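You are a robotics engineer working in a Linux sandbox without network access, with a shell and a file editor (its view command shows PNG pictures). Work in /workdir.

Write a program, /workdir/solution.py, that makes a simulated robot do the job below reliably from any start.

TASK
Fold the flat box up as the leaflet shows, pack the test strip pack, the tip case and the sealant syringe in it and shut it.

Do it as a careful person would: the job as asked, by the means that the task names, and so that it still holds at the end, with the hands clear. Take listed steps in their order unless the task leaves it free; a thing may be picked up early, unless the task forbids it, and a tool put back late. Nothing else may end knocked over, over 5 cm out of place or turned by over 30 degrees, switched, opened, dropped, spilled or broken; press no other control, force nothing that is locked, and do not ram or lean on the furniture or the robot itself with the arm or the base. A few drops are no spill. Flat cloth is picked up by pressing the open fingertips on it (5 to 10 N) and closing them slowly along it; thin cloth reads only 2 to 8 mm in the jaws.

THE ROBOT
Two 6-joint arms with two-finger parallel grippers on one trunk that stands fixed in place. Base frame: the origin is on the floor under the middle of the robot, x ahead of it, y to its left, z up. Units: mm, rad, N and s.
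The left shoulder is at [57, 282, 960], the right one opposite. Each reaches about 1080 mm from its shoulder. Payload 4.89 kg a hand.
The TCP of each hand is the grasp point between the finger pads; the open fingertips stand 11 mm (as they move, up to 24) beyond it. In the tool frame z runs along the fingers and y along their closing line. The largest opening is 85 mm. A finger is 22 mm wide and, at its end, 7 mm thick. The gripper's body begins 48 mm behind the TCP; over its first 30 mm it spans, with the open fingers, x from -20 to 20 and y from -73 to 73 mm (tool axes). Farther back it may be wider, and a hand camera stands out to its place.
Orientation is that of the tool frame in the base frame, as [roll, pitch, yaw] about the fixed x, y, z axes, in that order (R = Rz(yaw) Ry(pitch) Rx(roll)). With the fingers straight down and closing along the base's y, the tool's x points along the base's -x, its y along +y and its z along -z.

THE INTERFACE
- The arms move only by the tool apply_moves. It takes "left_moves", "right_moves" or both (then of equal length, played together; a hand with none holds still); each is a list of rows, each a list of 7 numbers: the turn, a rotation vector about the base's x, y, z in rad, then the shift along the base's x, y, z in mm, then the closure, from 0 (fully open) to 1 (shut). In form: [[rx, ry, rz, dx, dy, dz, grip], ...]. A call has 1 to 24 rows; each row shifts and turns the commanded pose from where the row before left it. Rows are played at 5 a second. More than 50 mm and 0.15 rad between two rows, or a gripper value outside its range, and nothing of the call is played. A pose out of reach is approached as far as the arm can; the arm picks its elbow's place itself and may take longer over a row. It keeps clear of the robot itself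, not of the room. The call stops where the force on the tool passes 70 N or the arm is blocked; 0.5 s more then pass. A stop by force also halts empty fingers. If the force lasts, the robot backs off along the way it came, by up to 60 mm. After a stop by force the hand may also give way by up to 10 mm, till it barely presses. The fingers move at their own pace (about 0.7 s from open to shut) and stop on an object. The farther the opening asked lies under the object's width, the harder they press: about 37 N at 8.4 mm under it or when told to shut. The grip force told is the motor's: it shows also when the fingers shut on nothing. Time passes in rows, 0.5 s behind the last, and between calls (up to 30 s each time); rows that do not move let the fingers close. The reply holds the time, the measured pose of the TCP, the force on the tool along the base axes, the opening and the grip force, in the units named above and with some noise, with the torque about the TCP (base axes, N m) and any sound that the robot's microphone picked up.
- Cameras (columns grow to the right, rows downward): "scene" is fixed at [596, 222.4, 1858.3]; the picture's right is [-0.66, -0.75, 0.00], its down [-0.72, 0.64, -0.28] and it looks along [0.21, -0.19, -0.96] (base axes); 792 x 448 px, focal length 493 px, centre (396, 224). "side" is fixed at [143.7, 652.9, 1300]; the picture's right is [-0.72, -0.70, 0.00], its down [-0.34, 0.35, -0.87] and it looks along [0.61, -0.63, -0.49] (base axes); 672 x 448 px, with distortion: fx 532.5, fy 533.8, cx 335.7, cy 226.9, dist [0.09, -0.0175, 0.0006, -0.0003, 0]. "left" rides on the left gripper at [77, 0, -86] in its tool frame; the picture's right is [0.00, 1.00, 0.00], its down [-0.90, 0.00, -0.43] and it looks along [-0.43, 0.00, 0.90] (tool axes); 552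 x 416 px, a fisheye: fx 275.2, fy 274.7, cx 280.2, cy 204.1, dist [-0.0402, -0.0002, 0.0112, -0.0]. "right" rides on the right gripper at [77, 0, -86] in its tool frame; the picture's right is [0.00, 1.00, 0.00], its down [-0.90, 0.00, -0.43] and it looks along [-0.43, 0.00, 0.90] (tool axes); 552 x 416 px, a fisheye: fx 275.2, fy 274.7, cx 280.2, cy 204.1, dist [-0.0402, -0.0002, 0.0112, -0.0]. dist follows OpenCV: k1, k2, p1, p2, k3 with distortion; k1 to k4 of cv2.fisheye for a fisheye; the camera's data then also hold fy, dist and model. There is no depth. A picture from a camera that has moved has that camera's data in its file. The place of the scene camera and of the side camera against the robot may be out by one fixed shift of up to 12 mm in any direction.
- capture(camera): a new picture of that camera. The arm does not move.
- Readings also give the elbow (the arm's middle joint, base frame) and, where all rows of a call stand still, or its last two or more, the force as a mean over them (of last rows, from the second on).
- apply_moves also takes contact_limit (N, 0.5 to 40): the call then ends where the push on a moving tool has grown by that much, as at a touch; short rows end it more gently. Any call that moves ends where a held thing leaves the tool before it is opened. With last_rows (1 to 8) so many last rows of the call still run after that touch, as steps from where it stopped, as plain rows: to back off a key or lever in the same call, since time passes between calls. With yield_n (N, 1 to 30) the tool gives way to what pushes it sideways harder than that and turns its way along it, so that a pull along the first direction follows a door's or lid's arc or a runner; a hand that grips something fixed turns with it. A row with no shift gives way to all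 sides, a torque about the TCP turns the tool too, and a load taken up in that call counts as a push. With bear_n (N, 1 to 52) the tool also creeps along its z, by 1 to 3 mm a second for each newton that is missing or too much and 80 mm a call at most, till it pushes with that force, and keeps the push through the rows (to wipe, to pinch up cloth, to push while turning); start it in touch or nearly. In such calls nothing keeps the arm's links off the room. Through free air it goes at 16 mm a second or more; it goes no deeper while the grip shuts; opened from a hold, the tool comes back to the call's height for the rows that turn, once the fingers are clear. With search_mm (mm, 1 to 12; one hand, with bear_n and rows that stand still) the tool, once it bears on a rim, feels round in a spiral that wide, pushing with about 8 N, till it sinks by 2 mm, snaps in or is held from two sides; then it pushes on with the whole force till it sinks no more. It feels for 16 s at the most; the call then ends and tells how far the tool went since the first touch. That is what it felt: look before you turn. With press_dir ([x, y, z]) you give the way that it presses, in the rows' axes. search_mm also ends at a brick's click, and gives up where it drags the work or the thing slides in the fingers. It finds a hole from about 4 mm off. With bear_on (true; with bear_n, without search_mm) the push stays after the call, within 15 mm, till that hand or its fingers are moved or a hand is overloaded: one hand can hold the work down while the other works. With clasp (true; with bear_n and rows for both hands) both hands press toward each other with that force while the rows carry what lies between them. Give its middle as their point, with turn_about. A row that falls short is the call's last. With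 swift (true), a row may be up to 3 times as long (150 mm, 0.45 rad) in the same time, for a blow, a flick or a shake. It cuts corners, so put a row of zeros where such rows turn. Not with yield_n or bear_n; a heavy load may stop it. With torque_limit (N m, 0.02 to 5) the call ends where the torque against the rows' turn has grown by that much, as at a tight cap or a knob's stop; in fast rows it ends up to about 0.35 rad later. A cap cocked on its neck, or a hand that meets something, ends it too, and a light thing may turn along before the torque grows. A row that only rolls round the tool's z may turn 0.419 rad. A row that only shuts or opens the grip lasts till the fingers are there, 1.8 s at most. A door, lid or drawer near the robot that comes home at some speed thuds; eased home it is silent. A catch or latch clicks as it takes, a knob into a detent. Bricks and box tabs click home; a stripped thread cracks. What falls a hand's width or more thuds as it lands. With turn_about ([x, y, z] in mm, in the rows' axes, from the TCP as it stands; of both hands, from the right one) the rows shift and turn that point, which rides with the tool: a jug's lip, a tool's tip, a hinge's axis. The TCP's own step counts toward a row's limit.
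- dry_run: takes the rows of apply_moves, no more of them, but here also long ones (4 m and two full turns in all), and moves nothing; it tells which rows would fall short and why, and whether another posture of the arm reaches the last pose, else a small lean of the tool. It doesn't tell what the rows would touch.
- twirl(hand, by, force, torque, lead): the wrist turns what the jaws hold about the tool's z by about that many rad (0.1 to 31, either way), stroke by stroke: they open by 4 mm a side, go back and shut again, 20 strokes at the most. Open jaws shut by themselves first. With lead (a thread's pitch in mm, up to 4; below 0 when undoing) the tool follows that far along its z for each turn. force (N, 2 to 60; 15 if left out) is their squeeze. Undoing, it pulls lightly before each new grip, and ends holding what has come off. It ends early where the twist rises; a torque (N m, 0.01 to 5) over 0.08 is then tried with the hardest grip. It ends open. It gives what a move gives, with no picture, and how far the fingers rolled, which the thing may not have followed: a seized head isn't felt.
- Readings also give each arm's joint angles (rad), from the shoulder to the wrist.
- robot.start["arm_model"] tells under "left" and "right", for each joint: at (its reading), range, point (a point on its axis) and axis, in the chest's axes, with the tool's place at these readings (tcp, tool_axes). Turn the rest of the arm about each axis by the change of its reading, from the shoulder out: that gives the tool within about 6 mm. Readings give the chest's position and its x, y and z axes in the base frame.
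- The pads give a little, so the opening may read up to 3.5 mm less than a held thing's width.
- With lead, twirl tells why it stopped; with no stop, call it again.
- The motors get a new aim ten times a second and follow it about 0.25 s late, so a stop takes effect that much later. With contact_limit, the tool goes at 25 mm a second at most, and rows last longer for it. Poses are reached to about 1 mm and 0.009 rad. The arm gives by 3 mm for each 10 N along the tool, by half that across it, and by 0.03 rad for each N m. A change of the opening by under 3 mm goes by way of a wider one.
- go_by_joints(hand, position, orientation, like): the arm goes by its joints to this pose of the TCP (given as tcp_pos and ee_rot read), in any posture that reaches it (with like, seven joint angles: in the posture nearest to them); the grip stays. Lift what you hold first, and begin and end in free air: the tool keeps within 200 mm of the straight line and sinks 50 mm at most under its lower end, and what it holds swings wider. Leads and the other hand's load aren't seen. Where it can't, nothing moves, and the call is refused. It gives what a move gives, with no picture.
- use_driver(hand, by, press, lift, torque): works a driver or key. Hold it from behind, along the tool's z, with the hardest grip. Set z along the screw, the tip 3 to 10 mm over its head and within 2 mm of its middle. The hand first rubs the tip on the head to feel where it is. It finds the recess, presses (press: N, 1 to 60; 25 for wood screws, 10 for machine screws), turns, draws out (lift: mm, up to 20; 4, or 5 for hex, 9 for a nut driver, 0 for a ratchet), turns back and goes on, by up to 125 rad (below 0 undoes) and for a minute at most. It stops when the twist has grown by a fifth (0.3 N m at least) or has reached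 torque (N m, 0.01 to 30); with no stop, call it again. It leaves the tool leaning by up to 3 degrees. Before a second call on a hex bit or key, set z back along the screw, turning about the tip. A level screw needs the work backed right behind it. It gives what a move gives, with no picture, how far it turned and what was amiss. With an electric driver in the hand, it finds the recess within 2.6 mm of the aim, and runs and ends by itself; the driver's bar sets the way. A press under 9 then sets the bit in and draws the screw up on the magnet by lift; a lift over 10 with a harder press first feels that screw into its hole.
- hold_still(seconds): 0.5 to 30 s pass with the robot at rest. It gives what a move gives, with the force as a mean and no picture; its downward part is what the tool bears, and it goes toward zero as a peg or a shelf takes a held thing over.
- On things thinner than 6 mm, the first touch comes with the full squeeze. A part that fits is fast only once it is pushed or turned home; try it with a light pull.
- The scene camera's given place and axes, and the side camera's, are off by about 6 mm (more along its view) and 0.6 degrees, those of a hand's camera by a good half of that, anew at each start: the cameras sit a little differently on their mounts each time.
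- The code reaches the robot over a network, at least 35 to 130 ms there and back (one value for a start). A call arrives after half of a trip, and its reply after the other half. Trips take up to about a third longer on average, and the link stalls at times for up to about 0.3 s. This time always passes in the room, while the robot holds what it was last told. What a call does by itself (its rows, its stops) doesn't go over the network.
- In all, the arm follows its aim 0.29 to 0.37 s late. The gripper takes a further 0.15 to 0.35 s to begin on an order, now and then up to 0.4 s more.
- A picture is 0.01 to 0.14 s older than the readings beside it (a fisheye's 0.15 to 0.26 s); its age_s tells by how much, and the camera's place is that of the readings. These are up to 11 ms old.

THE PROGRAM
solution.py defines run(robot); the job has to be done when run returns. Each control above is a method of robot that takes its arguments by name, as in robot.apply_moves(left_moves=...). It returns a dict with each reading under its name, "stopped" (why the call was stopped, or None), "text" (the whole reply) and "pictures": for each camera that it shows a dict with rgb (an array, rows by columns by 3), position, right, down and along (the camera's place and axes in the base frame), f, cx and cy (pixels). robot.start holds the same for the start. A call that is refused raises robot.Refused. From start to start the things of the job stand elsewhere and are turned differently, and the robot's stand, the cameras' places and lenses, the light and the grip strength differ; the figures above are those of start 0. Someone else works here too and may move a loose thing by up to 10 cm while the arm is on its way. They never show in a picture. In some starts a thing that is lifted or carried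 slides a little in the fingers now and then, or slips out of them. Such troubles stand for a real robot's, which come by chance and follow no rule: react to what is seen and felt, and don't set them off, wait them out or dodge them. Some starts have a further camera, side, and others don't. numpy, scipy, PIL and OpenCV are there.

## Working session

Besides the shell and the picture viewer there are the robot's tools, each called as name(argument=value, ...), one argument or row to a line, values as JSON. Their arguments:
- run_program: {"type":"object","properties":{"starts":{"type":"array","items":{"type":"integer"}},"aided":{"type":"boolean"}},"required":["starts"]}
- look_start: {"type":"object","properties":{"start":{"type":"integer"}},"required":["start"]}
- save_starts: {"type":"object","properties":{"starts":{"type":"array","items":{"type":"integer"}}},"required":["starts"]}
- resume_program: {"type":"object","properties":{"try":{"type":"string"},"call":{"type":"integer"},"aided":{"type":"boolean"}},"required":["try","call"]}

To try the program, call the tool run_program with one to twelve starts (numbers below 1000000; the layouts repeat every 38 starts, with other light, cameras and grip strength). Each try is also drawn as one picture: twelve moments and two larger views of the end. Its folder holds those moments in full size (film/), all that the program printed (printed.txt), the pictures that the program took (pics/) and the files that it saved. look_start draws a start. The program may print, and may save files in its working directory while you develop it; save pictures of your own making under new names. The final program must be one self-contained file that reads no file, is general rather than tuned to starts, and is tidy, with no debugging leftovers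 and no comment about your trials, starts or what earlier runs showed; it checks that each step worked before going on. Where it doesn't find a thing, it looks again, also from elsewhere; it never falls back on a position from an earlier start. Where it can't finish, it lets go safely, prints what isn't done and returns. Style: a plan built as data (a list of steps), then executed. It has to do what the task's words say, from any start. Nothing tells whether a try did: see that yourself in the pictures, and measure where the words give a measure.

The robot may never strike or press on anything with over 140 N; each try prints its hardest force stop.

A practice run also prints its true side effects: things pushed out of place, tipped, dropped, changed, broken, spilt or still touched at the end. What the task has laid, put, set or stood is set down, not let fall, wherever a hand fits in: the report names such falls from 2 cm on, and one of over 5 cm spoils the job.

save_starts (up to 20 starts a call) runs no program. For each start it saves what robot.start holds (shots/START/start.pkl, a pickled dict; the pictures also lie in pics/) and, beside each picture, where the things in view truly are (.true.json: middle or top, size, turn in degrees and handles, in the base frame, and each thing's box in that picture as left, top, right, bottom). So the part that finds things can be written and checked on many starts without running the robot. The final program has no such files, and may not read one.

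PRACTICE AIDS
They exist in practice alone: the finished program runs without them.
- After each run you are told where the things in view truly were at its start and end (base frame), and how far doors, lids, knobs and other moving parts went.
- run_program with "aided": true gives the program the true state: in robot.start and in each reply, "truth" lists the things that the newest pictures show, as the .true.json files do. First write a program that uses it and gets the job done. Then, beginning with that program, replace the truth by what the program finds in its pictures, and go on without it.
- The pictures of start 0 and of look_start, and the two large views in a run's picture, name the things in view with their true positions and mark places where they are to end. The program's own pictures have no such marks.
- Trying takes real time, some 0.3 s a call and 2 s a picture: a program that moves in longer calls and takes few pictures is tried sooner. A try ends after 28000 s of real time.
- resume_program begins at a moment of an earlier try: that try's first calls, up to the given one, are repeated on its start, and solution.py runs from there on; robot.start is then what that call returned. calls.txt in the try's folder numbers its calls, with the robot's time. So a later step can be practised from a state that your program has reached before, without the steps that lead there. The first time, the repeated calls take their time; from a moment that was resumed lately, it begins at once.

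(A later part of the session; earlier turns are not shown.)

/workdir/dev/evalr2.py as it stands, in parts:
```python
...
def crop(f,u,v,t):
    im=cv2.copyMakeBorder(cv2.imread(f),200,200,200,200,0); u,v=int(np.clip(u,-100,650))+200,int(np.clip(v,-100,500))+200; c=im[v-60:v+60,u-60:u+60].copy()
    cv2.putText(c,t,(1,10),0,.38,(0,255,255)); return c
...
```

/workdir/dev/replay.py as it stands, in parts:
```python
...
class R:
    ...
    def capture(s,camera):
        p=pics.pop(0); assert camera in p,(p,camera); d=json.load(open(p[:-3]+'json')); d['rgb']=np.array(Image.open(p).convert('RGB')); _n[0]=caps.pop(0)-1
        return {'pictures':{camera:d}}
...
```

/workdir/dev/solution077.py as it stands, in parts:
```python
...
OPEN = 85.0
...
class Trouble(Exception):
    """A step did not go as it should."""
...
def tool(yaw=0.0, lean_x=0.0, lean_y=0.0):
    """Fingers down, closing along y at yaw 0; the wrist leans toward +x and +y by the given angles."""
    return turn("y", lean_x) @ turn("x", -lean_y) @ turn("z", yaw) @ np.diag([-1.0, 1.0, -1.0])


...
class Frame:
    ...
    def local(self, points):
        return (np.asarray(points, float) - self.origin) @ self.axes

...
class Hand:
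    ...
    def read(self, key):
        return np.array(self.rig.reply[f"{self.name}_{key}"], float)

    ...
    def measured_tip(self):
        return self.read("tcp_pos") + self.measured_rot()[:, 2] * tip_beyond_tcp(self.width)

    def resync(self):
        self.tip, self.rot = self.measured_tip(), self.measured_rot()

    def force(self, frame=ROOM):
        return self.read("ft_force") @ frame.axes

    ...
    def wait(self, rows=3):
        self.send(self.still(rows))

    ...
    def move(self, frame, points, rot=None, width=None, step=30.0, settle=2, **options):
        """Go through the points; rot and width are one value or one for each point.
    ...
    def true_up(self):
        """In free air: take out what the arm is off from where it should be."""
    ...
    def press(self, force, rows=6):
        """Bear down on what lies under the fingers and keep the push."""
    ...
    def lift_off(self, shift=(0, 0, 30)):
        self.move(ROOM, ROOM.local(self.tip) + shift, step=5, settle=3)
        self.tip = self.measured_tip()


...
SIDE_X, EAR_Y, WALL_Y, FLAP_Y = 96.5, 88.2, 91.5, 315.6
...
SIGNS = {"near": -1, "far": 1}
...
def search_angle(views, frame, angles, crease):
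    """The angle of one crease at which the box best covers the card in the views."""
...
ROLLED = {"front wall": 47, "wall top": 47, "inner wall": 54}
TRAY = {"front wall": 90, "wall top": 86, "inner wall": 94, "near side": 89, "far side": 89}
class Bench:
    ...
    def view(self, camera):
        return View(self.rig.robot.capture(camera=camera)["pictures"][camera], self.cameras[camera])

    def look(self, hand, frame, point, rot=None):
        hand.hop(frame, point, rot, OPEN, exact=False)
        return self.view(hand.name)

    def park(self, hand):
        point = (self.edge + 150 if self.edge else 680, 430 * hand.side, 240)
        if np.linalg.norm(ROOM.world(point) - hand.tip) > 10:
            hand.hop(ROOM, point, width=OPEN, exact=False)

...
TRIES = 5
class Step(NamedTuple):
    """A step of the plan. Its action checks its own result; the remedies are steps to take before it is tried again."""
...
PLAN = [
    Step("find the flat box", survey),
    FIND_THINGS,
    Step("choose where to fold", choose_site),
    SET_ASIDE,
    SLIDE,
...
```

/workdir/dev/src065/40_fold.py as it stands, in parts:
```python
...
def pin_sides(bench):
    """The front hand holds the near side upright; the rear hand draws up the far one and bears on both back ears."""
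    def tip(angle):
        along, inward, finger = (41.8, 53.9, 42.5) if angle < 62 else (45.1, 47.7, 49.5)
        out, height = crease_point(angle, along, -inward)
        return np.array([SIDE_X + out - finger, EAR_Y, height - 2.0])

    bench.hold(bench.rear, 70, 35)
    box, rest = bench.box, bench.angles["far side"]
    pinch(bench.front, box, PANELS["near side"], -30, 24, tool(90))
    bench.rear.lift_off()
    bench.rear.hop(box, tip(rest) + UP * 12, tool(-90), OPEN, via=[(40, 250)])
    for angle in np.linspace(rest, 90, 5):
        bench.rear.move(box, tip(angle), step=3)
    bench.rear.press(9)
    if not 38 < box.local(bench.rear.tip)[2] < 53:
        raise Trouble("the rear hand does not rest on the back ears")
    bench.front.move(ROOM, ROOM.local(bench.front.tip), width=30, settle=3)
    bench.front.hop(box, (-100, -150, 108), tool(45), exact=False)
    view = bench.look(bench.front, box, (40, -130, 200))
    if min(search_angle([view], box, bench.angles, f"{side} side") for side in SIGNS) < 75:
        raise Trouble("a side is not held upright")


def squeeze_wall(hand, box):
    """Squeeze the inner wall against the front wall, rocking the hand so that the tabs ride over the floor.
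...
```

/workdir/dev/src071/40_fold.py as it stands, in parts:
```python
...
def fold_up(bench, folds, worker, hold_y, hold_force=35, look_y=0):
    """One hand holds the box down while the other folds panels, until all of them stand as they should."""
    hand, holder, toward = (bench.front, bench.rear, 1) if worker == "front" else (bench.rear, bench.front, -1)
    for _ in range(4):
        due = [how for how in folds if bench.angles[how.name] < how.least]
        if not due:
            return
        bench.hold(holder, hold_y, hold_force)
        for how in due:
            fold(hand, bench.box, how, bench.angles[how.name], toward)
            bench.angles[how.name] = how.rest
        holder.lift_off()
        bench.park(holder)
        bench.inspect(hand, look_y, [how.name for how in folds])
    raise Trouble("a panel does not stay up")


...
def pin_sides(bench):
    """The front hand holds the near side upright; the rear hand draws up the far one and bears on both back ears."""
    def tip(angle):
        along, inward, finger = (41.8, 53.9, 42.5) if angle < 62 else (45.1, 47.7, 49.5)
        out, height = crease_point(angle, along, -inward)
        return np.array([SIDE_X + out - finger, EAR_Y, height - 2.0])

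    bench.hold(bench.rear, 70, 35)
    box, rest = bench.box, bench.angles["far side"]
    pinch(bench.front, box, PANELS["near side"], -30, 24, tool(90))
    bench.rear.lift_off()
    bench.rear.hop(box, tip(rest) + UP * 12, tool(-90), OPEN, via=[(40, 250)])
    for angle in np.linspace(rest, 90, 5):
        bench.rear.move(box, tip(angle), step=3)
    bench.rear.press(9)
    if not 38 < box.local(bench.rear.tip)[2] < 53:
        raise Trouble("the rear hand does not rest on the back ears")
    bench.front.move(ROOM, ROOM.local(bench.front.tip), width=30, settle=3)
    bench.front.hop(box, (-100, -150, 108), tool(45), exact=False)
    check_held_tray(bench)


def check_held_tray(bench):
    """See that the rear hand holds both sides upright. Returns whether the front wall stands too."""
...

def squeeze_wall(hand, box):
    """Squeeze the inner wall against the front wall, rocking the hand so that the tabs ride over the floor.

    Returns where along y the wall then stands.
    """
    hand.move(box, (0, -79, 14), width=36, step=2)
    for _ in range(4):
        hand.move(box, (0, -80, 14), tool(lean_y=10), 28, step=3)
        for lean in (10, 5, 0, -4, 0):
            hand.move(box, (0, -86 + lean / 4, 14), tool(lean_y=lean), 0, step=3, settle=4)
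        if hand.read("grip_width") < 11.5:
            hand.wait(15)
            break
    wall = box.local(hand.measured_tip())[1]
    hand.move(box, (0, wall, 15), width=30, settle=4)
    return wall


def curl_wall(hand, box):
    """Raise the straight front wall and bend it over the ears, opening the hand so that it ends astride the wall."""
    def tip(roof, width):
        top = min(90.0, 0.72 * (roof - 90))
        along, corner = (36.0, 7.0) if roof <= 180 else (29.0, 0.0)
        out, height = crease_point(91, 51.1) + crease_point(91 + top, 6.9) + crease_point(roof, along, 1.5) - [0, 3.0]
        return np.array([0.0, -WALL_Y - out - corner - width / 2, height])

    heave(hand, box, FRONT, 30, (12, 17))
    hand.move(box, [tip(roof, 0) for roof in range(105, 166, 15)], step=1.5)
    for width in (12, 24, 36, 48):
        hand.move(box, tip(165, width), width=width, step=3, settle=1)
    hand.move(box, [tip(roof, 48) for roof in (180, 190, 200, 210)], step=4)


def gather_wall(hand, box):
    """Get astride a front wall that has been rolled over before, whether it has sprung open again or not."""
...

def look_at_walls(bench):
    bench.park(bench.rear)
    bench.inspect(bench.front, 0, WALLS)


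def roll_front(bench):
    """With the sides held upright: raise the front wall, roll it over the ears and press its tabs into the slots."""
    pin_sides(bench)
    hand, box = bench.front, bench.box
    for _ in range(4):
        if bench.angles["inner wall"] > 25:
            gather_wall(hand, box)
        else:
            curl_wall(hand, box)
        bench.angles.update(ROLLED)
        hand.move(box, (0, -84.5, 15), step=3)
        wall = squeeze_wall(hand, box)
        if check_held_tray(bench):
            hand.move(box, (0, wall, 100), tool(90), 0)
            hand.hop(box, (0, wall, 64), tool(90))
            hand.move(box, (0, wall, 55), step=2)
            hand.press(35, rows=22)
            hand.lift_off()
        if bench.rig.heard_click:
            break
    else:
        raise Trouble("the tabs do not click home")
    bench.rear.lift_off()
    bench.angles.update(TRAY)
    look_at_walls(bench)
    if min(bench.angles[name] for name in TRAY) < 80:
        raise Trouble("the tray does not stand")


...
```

View /tmp/m.png

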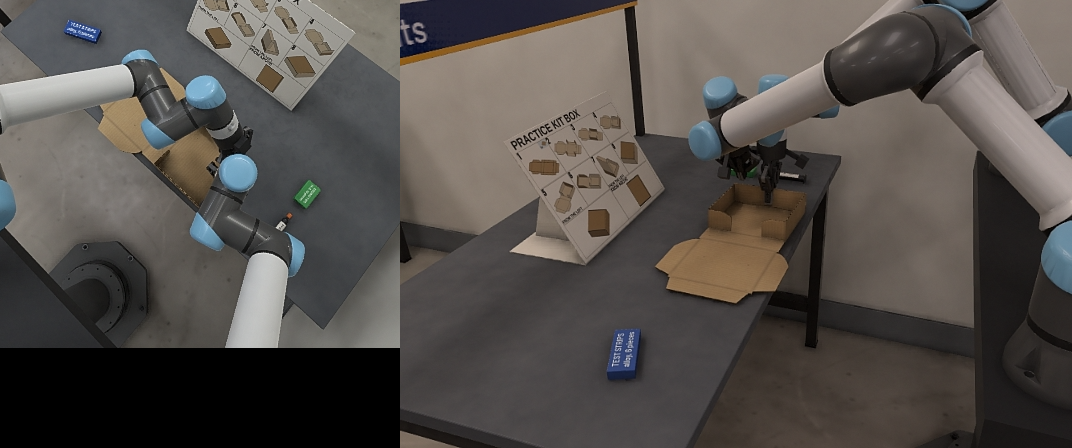

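```bash
cd /workdir && cat > /tmp/x.txt <<'E'
def part(bench):
    hand,rear,box=bench.front,bench.rear,bench.box
    hand.width=0; hand.resync(); rear.width=OPEN; rear.resync()
    wall=box.local(hand.tip)[1]
    rear.lift_off()
    rear.move(box,[(0,88,100),(78,60,100)],width=[OPEN,0])
    rear.move(box,(78,10,85),tool(-160,0,35))
    rear.move(box,(78,wall-7,70),step=15)
    rear.true_up()
    bench.view('scene'); bench.rig.robot.capture(camera='side'); bench.view(rear.name)
    rear.move(box,(78,wall-7,62),step=2)
    rear.press(35,rows=22)
    hand.wait()
    rear.lift_off()
    for x in (72,66,60,54,48):
        rear.move(box,(x,wall-7,70),step=3)
        if np.linalg.norm(rear.force())>3: break
    rear.move(box,(78,10,85))
    hand.move(box,(0,wall,15),width=30,settle=4)
    bench.park(rear)
    hand.move(box,(0,wall,100),settle=20)
PLAN[9]=Step(PLAN[9].title,part); TRIES=1
E
X="$(cat /tmp/x.txt)" dev/mk 077_start7725 9 9
```

```text
/workdir/runs/077_start7725 call 274
```

resume_program(
  try="081_start7725",
  call=357,
  aided=true,
)

```text
start 7725: the program ran to its end; ended at 883 s after 24 calls; force stops 0; side effects: kit box front is still touched; kit box inner is still touched; picture: runs/085_start7725/film.png
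truly, at the start (base frame, mm): flat box middle [732.0, 67.0, 741.0], turned 22.0 degrees; test strip pack middle [727.0, 541.0, 749.0], turned -67.0 degrees; flat box inside top [732.0, 68.0, 743.0], turned 22.0 degrees; tip case middle [869.0, -220.0, 750.0], turned 119.0 degrees; sealant syringe middle [667.0, -239.0, 750.0], turned 26.0 degrees; flat box left front ear middle [663.0, -88.0, 741.0], turned to -0.0 degrees (shut 90.0, open 0.0); flat box inner wall middle [797.0, -95.0, 741.0], turned to -0.0 degrees (shut 90.0, open 0.0); flat box wall top middle [787.0, -69.0, 741.0], turned to -0.0 degrees (shut 90.0, open 0.0); flat box left lid wing middle [541.0, 241.0, 741.0], turned to 0.0 degrees (shut 90.0, open 0.0); flat box front wall middle [776.0, -42.0, 741.0], turned to -0.0 degrees (shut 90.0, open 0.0); flat box left back ear middle [575.0, 130.0, 741.0], turned to 0.0 degrees (shut 90.0, open 0.0); flat box left side middle [619.0, 21.0, 741.0], turned to 0.0 degrees (shut 90.0, open 0.0); flat box lid middle [647.0, 280.0, 741.0], turned to 0.0 degrees (shut 90.0, open 0.0); flat box back wall middle [688.0, 176.0, 741.0], turned to -0.0 degrees (shut 90.0, open 0.0); flat box lid flap middle [606.0, 379.0, 741.0], turned to 0.0 degrees (shut 90.0, open 0.0); flat box right front ear middle [889.0, 3.0, 741.0], turned to -0.0 degrees (shut 90.0, open 0.0)
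truly, at the end (base frame, mm): flat box middle [662.0, -32.0, 805.0], turned 0.0 degrees; test strip pack middle [727.0, 541.0, 749.0], turned -67.0 degrees; flat box inside top [662.0, -30.0, 807.0], turned 0.0 degrees; tip case middle [796.0, -305.0, 750.0], turned -180.0 degrees; sealant syringe middle [666.0, -305.0, 750.0], turned 90.0 degrees; flat box inner wall middle [662.0, -96.0, 855.0], turned to 90.2 degrees (shut 90.0, open 0.0); flat box wall top middle [662.0, -109.0, 877.0], turned to 56.6 degrees (shut 90.0, open 0.0); flat box front wall middle [662.0, -117.0, 851.0], turned to 88.1 degrees (shut 90.0, open 0.0); flat box left front ear middle [593.0, -112.0, 851.0], turned to 89.4 degrees (shut 90.0, open 0.0); flat box left side middle [564.0, -26.0, 830.0], turned to 86.3 degrees (shut 90.0, open 0.0); flat box right side middle [760.0, -27.0, 830.0], turned to 86.3 degrees (shut 90.0, open 0.0); flat box left back ear middle [593.0, 59.0, 813.0], turned to 91.5 degrees (shut 90.0, open 0.0); flat box right back ear middle [732.0, 60.0, 813.0], turned to 89.5 degrees (shut 90.0, open 0.0); flat box back wall middle [662.0, 83.0, 781.0], turned to 1.6 degrees (shut 90.0, open 0.0); flat box lid flap middle [663.0, 299.0, 745.0], turned to 0.0 degrees (shut 90.0, open 0.0); flat box lid middle [663.0, 193.0, 762.0], turned to 1.8 degrees (shut 90.0, open 0.0)
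truly, parts that move: flat box left front ear turns from 90 (shut) to 0 (open) degrees: -0 at the start, -0 to 89.4 on the way, 89.4 at the end; flat box inner wall turns from 90 (shut) to 0 (open) degrees: -0 at the start, -0 to 117.3 on the way, 90.2 at the end; flat box wall top turns from 90 (shut) to 0 (open) degrees: -0 at the start, -0 to 63.5 on the way, 56.6 at the end; flat box left lid wing turns from 90 (shut) to 0 (open) degrees: 0 at the start, 0 to 0.1 on the way, 0.1 at the end; flat box front wall turns from 90 (shut) to 0 (open) degrees: -0 at the start, -0 to 90.4 on the way, 88.1 at the end; flat box left back ear turns from 90 (shut) to 0 (open) degrees: 0 at the start, 0 to 92.7 on the way, 91.5 at the end; flat box left side turns from 90 (shut) to 0 (open) degrees: 0 at the start, 0 to 91.8 on the way, 86.3 at the end; flat box lid turns from 90 (shut) to 0 (open) degrees: 0 at the start, -0.1 to 1.8 on the way, 1.8 at the end
The box is folded, packed and shut.
```

```bash
cd /workdir && cat runs/085*/log.txt | cut -c1-130 | tail -n +7
```

```text
#279 841s l 0,87,61 F -1,-0,-1 w85 
#280 843s l 78,61,101 F 0,-0,-1 w0 
#281 846s l 78,11,86 F -0,-0,0 w0 
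#282 849s l 79,-93,71 F -0,-1,-0 w0 
#283 cap scene 
#284 cap side 
#285 cap left 
#286 851s l 79,-94,62 F -0,-1,0 w0 
#287 856s l 80,-94,57 F -7,1,35 w0 
#288 858s l 80,-94,57 F 0,-2,33 w0 
#289 860s r 1,-86,14 F 2,0,-1 w9 WT=64 
#290 862s l 76,-93,67 F -0,-0,-1 w0 
#291 864s l 72,-92,71 F 0,0,-1 w0 
#292 865s l 66,-92,70 F 2,2,-0 w0 
#293 867s l 79,12,85 F 0,1,0 w0 
#294 869s r 1,-86,16 F -0,0,1 w30 box=(662,-25,741,0,0) IW=94 FW=88 WT=60 RS=87 LS=87 
#295 871s l 76,11,240 F -0,0,-1 w0 box=(662,-26,741,0,0) 
#296 877s l 34,450,241 F 1,1,0 w85 box=(662,-27,741,0,0) 
#297 878s l 34,450,241 F 0,1,1 w85 
#298 883s r 1,-85,101 F 0,-0,1 w31 box=(662,-32,805,0,13) IW=90 WT=57 BW=2 LID=2 
PRINT The box is folded, packed and shut.
```

```bash
cd /workdir && cat > /tmp/x.txt <<'E'
def part(bench):
    hand,rear,box=bench.front,bench.rear,bench.box
    hand.width=0; hand.resync(); rear.width=0; rear.resync()
    wall=box.local(hand.tip)[1]
    rear.press(35)
    for w in (5,9,13,20):
        hand.move(box,(0,wall,14),width=w,settle=8)
    rear.wait()
PLAN[9]=Step(PLAN[9].title,part); TRIES=1
E
X="$(cat /tmp/x.txt)" dev/mk 077_start7725 9 9; python3 -c "
from PIL import Image
import glob
p=sorted(glob.glob('runs/085_start7725/pics/*.png'))
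a=Image.open(p[-1]).convert('RGB'); b=Image.open(p[-2]).convert('RGB').crop((260,120,460,270)).resize((552,416),Image.LANCZOS)
o=Image.new('RGB',(1104,416)); o.paste(a,(0,0)); o.paste(b,(552,0)); o.save('/tmp/m.png')"
```

```text
/workdir/runs/077_start7725 call 274
```

resume_program(
  try="085_start7725",
  call=369,
  aided=true,
)

```text
start 7725: the program ran to its end; ended at 868 s after 7 calls; force stops 0; side effects: kit box front is still touched; kit box roll is still touched; picture: runs/086_start7725/film.png
truly, at the start (base frame, mm): flat box middle [732.0, 67.0, 741.0], turned 22.0 degrees; test strip pack middle [727.0, 541.0, 749.0], turned -67.0 degrees; flat box inside top [732.0, 68.0, 743.0], turned 22.0 degrees; tip case middle [869.0, -220.0, 750.0], turned 119.0 degrees; sealant syringe middle [667.0, -239.0, 750.0], turned 26.0 degrees; flat box left front ear middle [663.0, -88.0, 741.0], turned to -0.0 degrees (shut 90.0, open 0.0); flat box inner wall middle [797.0, -95.0, 741.0], turned to -0.0 degrees (shut 90.0, open 0.0); flat box wall top middle [787.0, -69.0, 741.0], turned to -0.0 degrees (shut 90.0, open 0.0); flat box left lid wing middle [541.0, 241.0, 741.0], turned to 0.0 degrees (shut 90.0, open 0.0); flat box front wall middle [776.0, -42.0, 741.0], turned to -0.0 degrees (shut 90.0, open 0.0); flat box left back ear middle [575.0, 130.0, 741.0], turned to 0.0 degrees (shut 90.0, open 0.0); flat box left side middle [619.0, 21.0, 741.0], turned to 0.0 degrees (shut 90.0, open 0.0); flat box lid middle [647.0, 280.0, 741.0], turned to 0.0 degrees (shut 90.0, open 0.0); flat box back wall middle [688.0, 176.0, 741.0], turned to -0.0 degrees (shut 90.0, open 0.0); flat box lid flap middle [606.0, 379.0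, 741.0], turned to 0.0 degrees (shut 90.0, open 0.0); flat box right front ear middle [889.0, 3.0, 741.0], turned to -0.0 degrees (shut 90.0, open 0.0)
truly, at the end (base frame, mm): flat box middle [661.0, -18.0, 742.0], turned 1.0 degrees; test strip pack middle [727.0, 541.0, 749.0], turned -67.0 degrees; flat box inside top [661.0, -17.0, 743.0], turned 1.0 degrees; tip case middle [796.0, -305.0, 750.0], turned -180.0 degrees; sealant syringe middle [666.0, -305.0, 750.0], turned 90.0 degrees; flat box inner wall middle [662.0, -102.0, 770.0], turned to 104.9 degrees (shut 90.0, open 0.0); flat box front wall middle [662.0, -110.0, 767.0], turned to 89.5 degrees (shut 90.0, open 0.0); flat box wall top middle [662.0, -107.0, 794.0], turned to 70.3 degrees (shut 90.0, open 0.0); flat box left front ear middle [594.0, -107.0, 768.0], turned to 89.8 degrees (shut 90.0, open 0.0); flat box right side middle [758.0, -18.0, 767.0], turned to 88.2 degrees (shut 90.0, open 0.0); flat box left side middle [564.0, -19.0, 767.0], turned to 88.2 degrees (shut 90.0, open 0.0); flat box right back ear middle [729.0, 70.0, 768.0], turned to 89.8 degrees (shut 90.0, open 0.0); flat box left back ear middle [592.0, 68.0, 768.0], turned to 91.7 degrees (shut 90.0, open 0.0); flat box back wall middle [660.0, 99.0, 742.0], turned to -0.3 degrees (shut 90.0, open 0.0); flat box lid middle [659.0, 211.0, 742.0], turned to 0.1 degrees (shut 90.0, open 0.0); flat box right lid wing middle [771.0, 215.0, 742.0], turned to 0.1 degrees (shut 90.0, open 0.0)
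truly, parts that move: flat box left front ear turns from 90 (shut) to 0 (open) degrees: -0 at the start, -0 to 89.8 on the way, 89.8 at the end; flat box inner wall turns from 90 (shut) to 0 (open) degrees: -0 at the start, -0 to 117.3 on the way, 104.9 at the end; flat box wall top turns from 90 (shut) to 0 (open) degrees: -0 at the start, -0 to 70.3 on the way, 70.3 at the end; flat box left lid wing turns from 90 (shut) to 0 (open) degrees: 0 at the start, 0 to 0.1 on the way, 0.1 at the end; flat box front wall turns from 90 (shut) to 0 (open) degrees: -0 at the start, -0 to 90.4 on the way, 89.5 at the end; flat box left back ear turns from 90 (shut) to 0 (open) degrees: 0 at the start, 0 to 92.7 on the way, 91.7 at the end; flat box left side turns from 90 (shut) to 0 (open) degrees: 0 at the start, 0 to 91.8 on the way, 88.2 at the end; flat box lid turns from 90 (shut) to 0 (open) degrees: 0 at the start, -0.1 to 0.1 on the way, 0.1 at the end
The box is folded, packed and shut.
```

```bash
cd /workdir && cat runs/086*/log.txt | cut -c1-130 | tail -n +2
```

```text
STEP 9 roll the front wall over into its slots call 274 edge 548.75
#275 853s l 79,-94,57 F -7,-1,35 w0 
#276 855s l 79,-94,57 F -2,0,34 w0 
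#277 858s r 0,-86,14 F 2,0,-2 w9 IW=114 WT=66 RS=88 LS=88 
#278 861s r -0,-86,15 F -4,-1,2 w12 box=(661,-18,742,0,0) IW=106 WT=70 
#279 864s r 0,-86,14 F -0,1,0 w13 
#280 866s r -0,-86,14 F -0,-0,-0 w20 box=(661,-18,742,1,0) 
#281 868s l 79,-95,56 F -0,-0,33 w0 
PRINT The box is folded, packed and shut.
```

View /tmp/m.png

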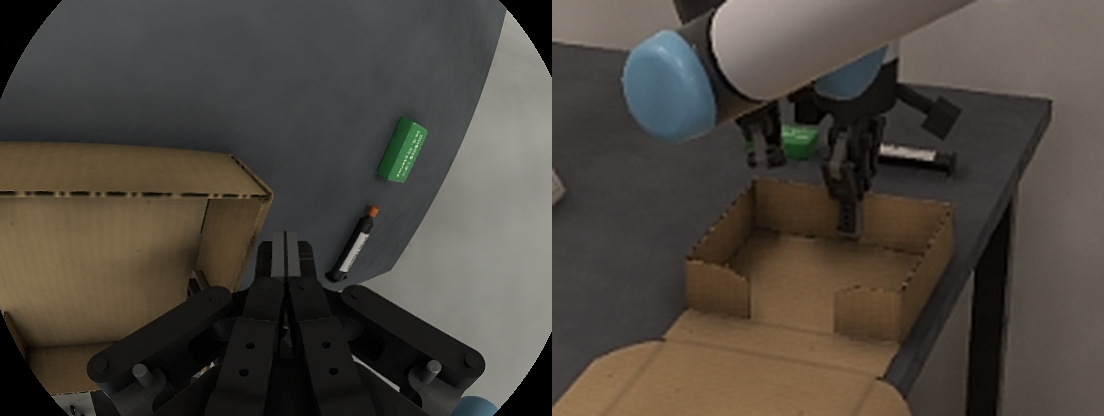

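```bash
cd /workdir && cat > /tmp/x.txt <<'E'
def part(bench):
    hand,rear,box=bench.front,bench.rear,bench.box
    hand.width=0; hand.resync(); rear.width=0; rear.resync()
    wall=box.local(hand.tip)[1]
    rear.move(box,(78,wall+3,70),tool(-165,0,22),step=15)
    rear.true_up()
    rear.move(box,(78,wall+3,60),step=2)
    rear.press(35)
    for w in (5,9,13,20):
        hand.move(box,(0,wall,14),width=w,settle=8)
    rear.wait()
    rear.lift_off()
    for x in (72,66,60,54,48):
        rear.move(box,(x,wall+3,64),step=3)
        if np.linalg.norm(rear.force())>3: break
PLAN[9]=Step(PLAN[9].title,part); TRIES=1
E
X="$(cat /tmp/x.txt)" dev/mk 077_start7725 9 9
```

```text
/workdir/runs/077_start7725 call 274
```

resume_program(
  try="085_start7725",
  call=364,
  aided=true,
)

```text
start 7725: the program ran to its end; ended at 874 s after 12 calls; force stops 0; side effects: none; picture: runs/087_start7725/film.png
truly, at the start (base frame, mm): flat box middle [732.0, 67.0, 741.0], turned 22.0 degrees; test strip pack middle [727.0, 541.0, 749.0], turned -67.0 degrees; flat box inside top [732.0, 68.0, 743.0], turned 22.0 degrees; tip case middle [869.0, -220.0, 750.0], turned 119.0 degrees; sealant syringe middle [667.0, -239.0, 750.0], turned 26.0 degrees; flat box left front ear middle [663.0, -88.0, 741.0], turned to -0.0 degrees (shut 90.0, open 0.0); flat box inner wall middle [797.0, -95.0, 741.0], turned to -0.0 degrees (shut 90.0, open 0.0); flat box wall top middle [787.0, -69.0, 741.0], turned to -0.0 degrees (shut 90.0, open 0.0); flat box left lid wing middle [541.0, 241.0, 741.0], turned to 0.0 degrees (shut 90.0, open 0.0); flat box front wall middle [776.0, -42.0, 741.0], turned to -0.0 degrees (shut 90.0, open 0.0); flat box left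 back ear middle [575.0, 130.0, 741.0], turned to 0.0 degrees (shut 90.0, open 0.0); flat box left side middle [619.0, 21.0, 741.0], turned to 0.0 degrees (shut 90.0, open 0.0); flat box lid middle [647.0, 280.0, 741.0], turned to 0.0 degrees (shut 90.0, open 0.0); flat box back wall middle [688.0, 176.0, 741.0], turned to -0.0 degrees (shut 90.0, open 0.0); flat box lid flap middle [606.0, 379.0, 741.0], turned to 0.0 degrees (shut 90.0, open 0.0); flat box right front ear middle [889.0, 3.0, 741.0], turned to -0.0 degrees (shut 90.0, open 0.0)
truly, at the end (base frame, mm): flat box middle [661.0, -17.0, 741.0], turned -1.0 degrees; test strip pack middle [727.0, 541.0, 749.0], turned -67.0 degrees; flat box inside top [661.0, -15.0, 743.0], turned -1.0 degrees; tip case middle [796.0, -305.0, 750.0], turned -180.0 degrees; sealant syringe middle [666.0, -305.0, 750.0], turned 90.0 degrees; flat box front wall middle [660.0, -109.0, 767.0], turned to 89.5 degrees (shut 90.0, open 0.0); flat box inner wall middle [660.0, -102.0, 767.0], turned to 86.1 degrees (shut 90.0, open 0.0); flat box wall top middle [660.0, -105.0, 792.0], turned to 93.1 degrees (shut 90.0, open 0.0); flat box left front ear middle [593.0, -104.0, 767.0], turned to 89.6 degrees (shut 90.0, open 0.0); flat box right side middle [758.0, -18.0, 767.0], turned to 89.6 degrees (shut 90.0, open 0.0); flat box left side middle [565.0, -16.0, 767.0], turned to 89.6 degrees (shut 90.0, open 0.0); flat box right back ear middle [731.0, 71.0, 767.0], turned to 89.7 degrees (shut 90.0, open 0.0); flat box left back ear middle [594.0, 71.0, 767.0], turned to 91.7 degrees (shut 90.0, open 0.0); flat box back wall middle [663.0, 100.0, 741.0], turned to 0.0 degrees (shut 90.0, open 0.0); flat box lid middle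 [664.0, 212.0, 741.0], turned to -0.0 degrees (shut 90.0, open 0.0); flat box right lid wing middle [776.0, 214.0, 742.0], turned to 0.1 degrees (shut 90.0, open 0.0)
truly, parts that move: flat box left front ear turns from 90 (shut) to 0 (open) degrees: -0 at the start, -0 to 89.6 on the way, 89.6 at the end; flat box inner wall turns from 90 (shut) to 0 (open) degrees: -0 at the start, -0 to 117.3 on the way, 86.1 at the end; flat box wall top turns from 90 (shut) to 0 (open) degrees: -0 at the start, -0 to 94.6 on the way, 93.1 at the end; flat box left lid wing turns from 90 (shut) to 0 (open) degrees: 0 at the start, 0 to 0.1 on the way, 0.1 at the end; flat box front wall turns from 90 (shut) to 0 (open) degrees: -0 at the start, -0 to 90.4 on the way, 89.5 at the end; flat box left back ear turns from 90 (shut) to 0 (open) degrees: 0 at the start, 0 to 92.7 on the way, 91.7 at the end; flat box left side turns from 90 (shut) to 0 (open) degrees: 0 at the start, 0 to 91.8 on the way, 89.6 at the end; flat box lid turns from 90 (shut) to 0 (open) degrees: 0 at the start, -0.1 to 0.2 on the way, -0 at the end
The box is folded, packed and shut.
```

```bash
cd /workdir && cat runs/087*/log.txt | cut -c1-130 | tail -n +2
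```

```text
STEP 9 roll the front wall over into its slots call 274 edge 548.75
#275 849s l 79,-83,71 F 1,0,-0 w0 
#276 850s l 78,-83,70 F 3,2,1 w0 
#277 852s l 77,-82,60 F 4,0,-1 w0 box=(661,-17,742,0,0) 
#278 854s l 79,-82,55 F -3,5,36 w0 box=(662,-17,742,0,1) 
#279 856s l 79,-82,55 F -0,1,36 w0 box=(662,-17,742,0,0) IW=114 WT=66 
#280 859s r 0,-86,13 F 3,-0,-5 w9 IW=100 WT=80 RS=89 LS=89 !! heard: click, click
#281 862s r 0,-86,13 F -0,-1,1 w10 box=(662,-17,742,0,1) IW=90 WT=90 
#282 865s r -0,-86,13 F 0,1,-0 w13 WT=92 
#283 868s r -1,-86,14 F 0,-0,1 w20 box=(662,-17,742,0,0) IW=86 WT=94 
#284 870s l 79,-81,52 F 0,2,33 w0 box=(662,-18,742,0,0) 
#285 872s l 76,-80,63 F 3,0,-2 w0 box=(661,-17,741,-1,0) 
#286 874s l 73,-82,64 F 7,3,-3 w0 
PRINT The box is folded, packed and shut.
```

```bash
cd /workdir && cp -r src dev/src077 && python3 - <<'E'
p='src/40_fold.py'; s=open(p).read()
def rep(a,b):
    global s
    assert s.count(a)==1,a
    s=s.replace(a,b)
def cut(a,b,new):
    global s
    i=s.index(a); j=s.index(b,i); s=s[:i]+new+s[j:]
cut('''    check_held_tray(bench)


def check_held_tray''','def curl_wall','''    view = bench.look(bench.front, box, (40, -130, 200))
    if min(search_angle([view], box, bench.angles, f"{side} side") for side in SIGNS) < 75:
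        raise Trouble("a side is not held upright")


''')
rep('''def look_at_walls(bench):''','''def squeeze_wall(hand, box):
    """Squeeze the inner wall against the front wall, rocking the hand so that the tabs ride over the floor."""
    for _ in range(4):
        hand.move(box, (0, -80, 14), tool(lean_y=10), 28, step=3)
        for lean in (10, 5, 0, -4, 0):
            hand.move(box, (0, -86 + lean / 4, 14), tool(lean_y=lean), 0, step=3, settle=4)
        if hand.read("grip_width") < 11.5:
            break


def press_tabs(front, rear, box):
    """The rear hand bears on the wall's top while the front hand eases its squeeze, so that the tabs sink into the slots."""
    rear.lift_off()
    wall = box.local(front.measured_tip())[1]
    rear.move(box, (40, EAR_Y, 100), width=0, settle=0)
    rear.move(box, [(75, 10, 85), (75, wall + 2, 70)], tool(-165, 8, 26), step=20)
    rear.true_up()
    rear.move(box, (75, wall + 2, 61), step=2)
    rear.press(38)
    for width in (5, 9, 13, 20):
        front.move(box, (0, wall, 14), width=width, settle=8)
    rear.lift_off()
    rear.move(box, [(75, 10, 85), (40, EAR_Y, 100)], [tool(-165, 8, 26), tool(-90)])


def look_at_walls(bench):''')
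cut('''    for _ in range(4):
        if bench.angles["inner wall"] > 25:''','''    bench.angles.update(TRAY)''','''    if bench.angles["inner wall"] > 25:
        gather_wall(hand, box)
    else:
        curl_wall(hand, box)
    bench.angles.update(ROLLED)
    hand.move(box, (0, -84.5, 15), step=3)
    hand.move(box, (0, -79, 14), width=36, step=2)
    for _ in range(4):
        squeeze_wall(hand, box)
        press_tabs(hand, bench.rear, box)
        if bench.rig.heard_click:
            break
    hand.move(box, (0, -86, 20), width=OPEN, settle=4)
    if not bench.rig.heard_click:
        raise Trouble("the tabs do not click home")
''')
open(p,'w').write(s)
E
cat > /tmp/x.txt <<'E'
_ps=pin_sides
def pin_sides(bench):
    global pin_sides; pin_sides=_ps
    bench.front.width=OPEN; bench.front.resync(); bench.rear.width=OPEN; bench.rear.resync()
E
X="$(cat /tmp/x.txt)" dev/mk 077_start7725 9 9
```

```text
/workdir/runs/077_start7725 call 274
```

resume_program(
  try="077_start7725",
  call=307,
  aided=true,
)

```text
start 7725: the program ran to its end; ended at 1183 s after 199 calls; force stops 1, the hardest at 70 N; side effects: none; picture: runs/088_start7725/film.png
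truly, at the start (base frame, mm): flat box middle [732.0, 67.0, 741.0], turned 22.0 degrees; test strip pack middle [727.0, 541.0, 749.0], turned -67.0 degrees; flat box inside top [732.0, 68.0, 743.0], turned 22.0 degrees; tip case middle [869.0, -220.0, 750.0], turned 119.0 degrees; sealant syringe middle [667.0, -239.0, 750.0], turned 26.0 degrees; flat box left front ear middle [663.0, -88.0, 741.0], turned to -0.0 degrees (shut 90.0, open 0.0); flat box inner wall middle [797.0, -95.0, 741.0], turned to -0.0 degrees (shut 90.0, open 0.0); flat box wall top middle [787.0, -69.0, 741.0], turned to -0.0 degrees (shut 90.0, open 0.0); flat box left lid wing middle [541.0, 241.0, 741.0], turned to 0.0 degrees (shut 90.0, open 0.0); flat box front wall middle [776.0, -42.0, 741.0], turned to -0.0 degrees (shut 90.0, open 0.0); flat box left back ear middle [575.0, 130.0, 741.0], turned to 0.0 degrees (shut 90.0, open 0.0); flat box left side middle [619.0, 21.0, 741.0], turned to 0.0 degrees (shut 90.0, open 0.0); flat box lid middle [647.0, 280.0, 741.0], turned to 0.0 degrees (shut 90.0, open 0.0); flat box back wall middle [688.0, 176.0, 741.0], turned to -0.0 degrees (shut 90.0, open 0.0); flat box lid flap middle [606.0, 379.0, 741.0], turned to 0.0 degrees (shut 90.0, open 0.0); flat box right front ear middle [889.0, 3.0, 741.0], turned to -0.0 degrees (shut 90.0, open 0.0)
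truly, at the end (base frame, mm): flat box middle [681.0, -24.0, 741.0], turned -8.0 degrees; test strip pack middle [727.0, 541.0, 749.0], turned -67.0 degrees; flat box inside top [681.0, -22.0, 743.0], turned -8.0 degrees; tip case middle [796.0, -305.0, 750.0], turned -180.0 degrees; sealant syringe middle [666.0, -305.0, 750.0], turned 90.0 degrees; flat box wall top middle [669.0, -112.0, 792.0], turned to 91.1 degrees (shut 90.0, open 0.0); flat box right side middle [777.0, -37.0, 767.0], turned to 89.3 degrees (shut 90.0, open 0.0); flat box right back ear middle [761.0, 54.0, 767.0], turned to 89.3 degrees (shut 90.0, open 0.0); flat box inner wall middle [669.0, -108.0, 767.0], turned to 88.1 degrees (shut 90.0, open 0.0); flat box front wall middle [668.0, -115.0, 767.0], turned to 89.4 degrees (shut 90.0, open 0.0); flat box right front ear middle [735.0, -121.0, 767.0], turned to 89.6 degrees (shut 90.0, open 0.0); flat box left side middle [585.0, -10.0, 767.0], turned to 89.3 degrees (shut 90.0, open 0.0); flat box left back ear middle [626.0, 73.0, 767.0], turned to 90.8 degrees (shut 90.0, open 0.0); flat box left front ear middle [602.0, -102.0, 767.0], turned to 89.6 degrees (shut 90.0, open 0.0); flat box back wall middle [697.0, 92.0, 741.0], turned to 0.0 degrees (shut 90.0, open 0.0); flat box lid flap middle [728.0, 310.0, 742.0], turned to 0.1 degrees (shut 90.0, open 0.0)
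truly, parts that move: flat box left front ear turns from 90 (shut) to 0 (open) degrees: -0 at the start, -0 to 158.5 on the way, 89.6 at the end; flat box inner wall turns from 90 (shut) to 0 (open) degrees: -0 at the start, -0.4 to 119.2 on the way, 88.1 at the end; flat box wall top turns from 90 (shut) to 0 (open) degrees: -0 at the start, -0 to 98 on the way, 91.1 at the end; flat box left lid wing turns from 90 (shut) to 0 (open) degrees: 0 at the start, -0.4 to 0.2 on the way, 0.1 at the end; flat box front wall turns from 90 (shut) to 0 (open) degrees: -0 at the start, -0 to 90.8 on the way, 89.4 at the end; flat box left back ear turns from 90 (shut) to 0 (open) degrees: 0 at the start, -0.1 to 158.1 on the way, 90.8 at the end; flat box left side turns from 90 (shut) to 0 (open) degrees: 0 at the start, -0.1 to 92 on the way, 89.3 at the end; flat box lid turns from 90 (shut) to 0 (open) degrees: 0 at the start, -1 to 0.2 on the way, -0 at the end
roll the front wall over into its slots: the tabs do not click home
The box is folded, packed and shut.
```

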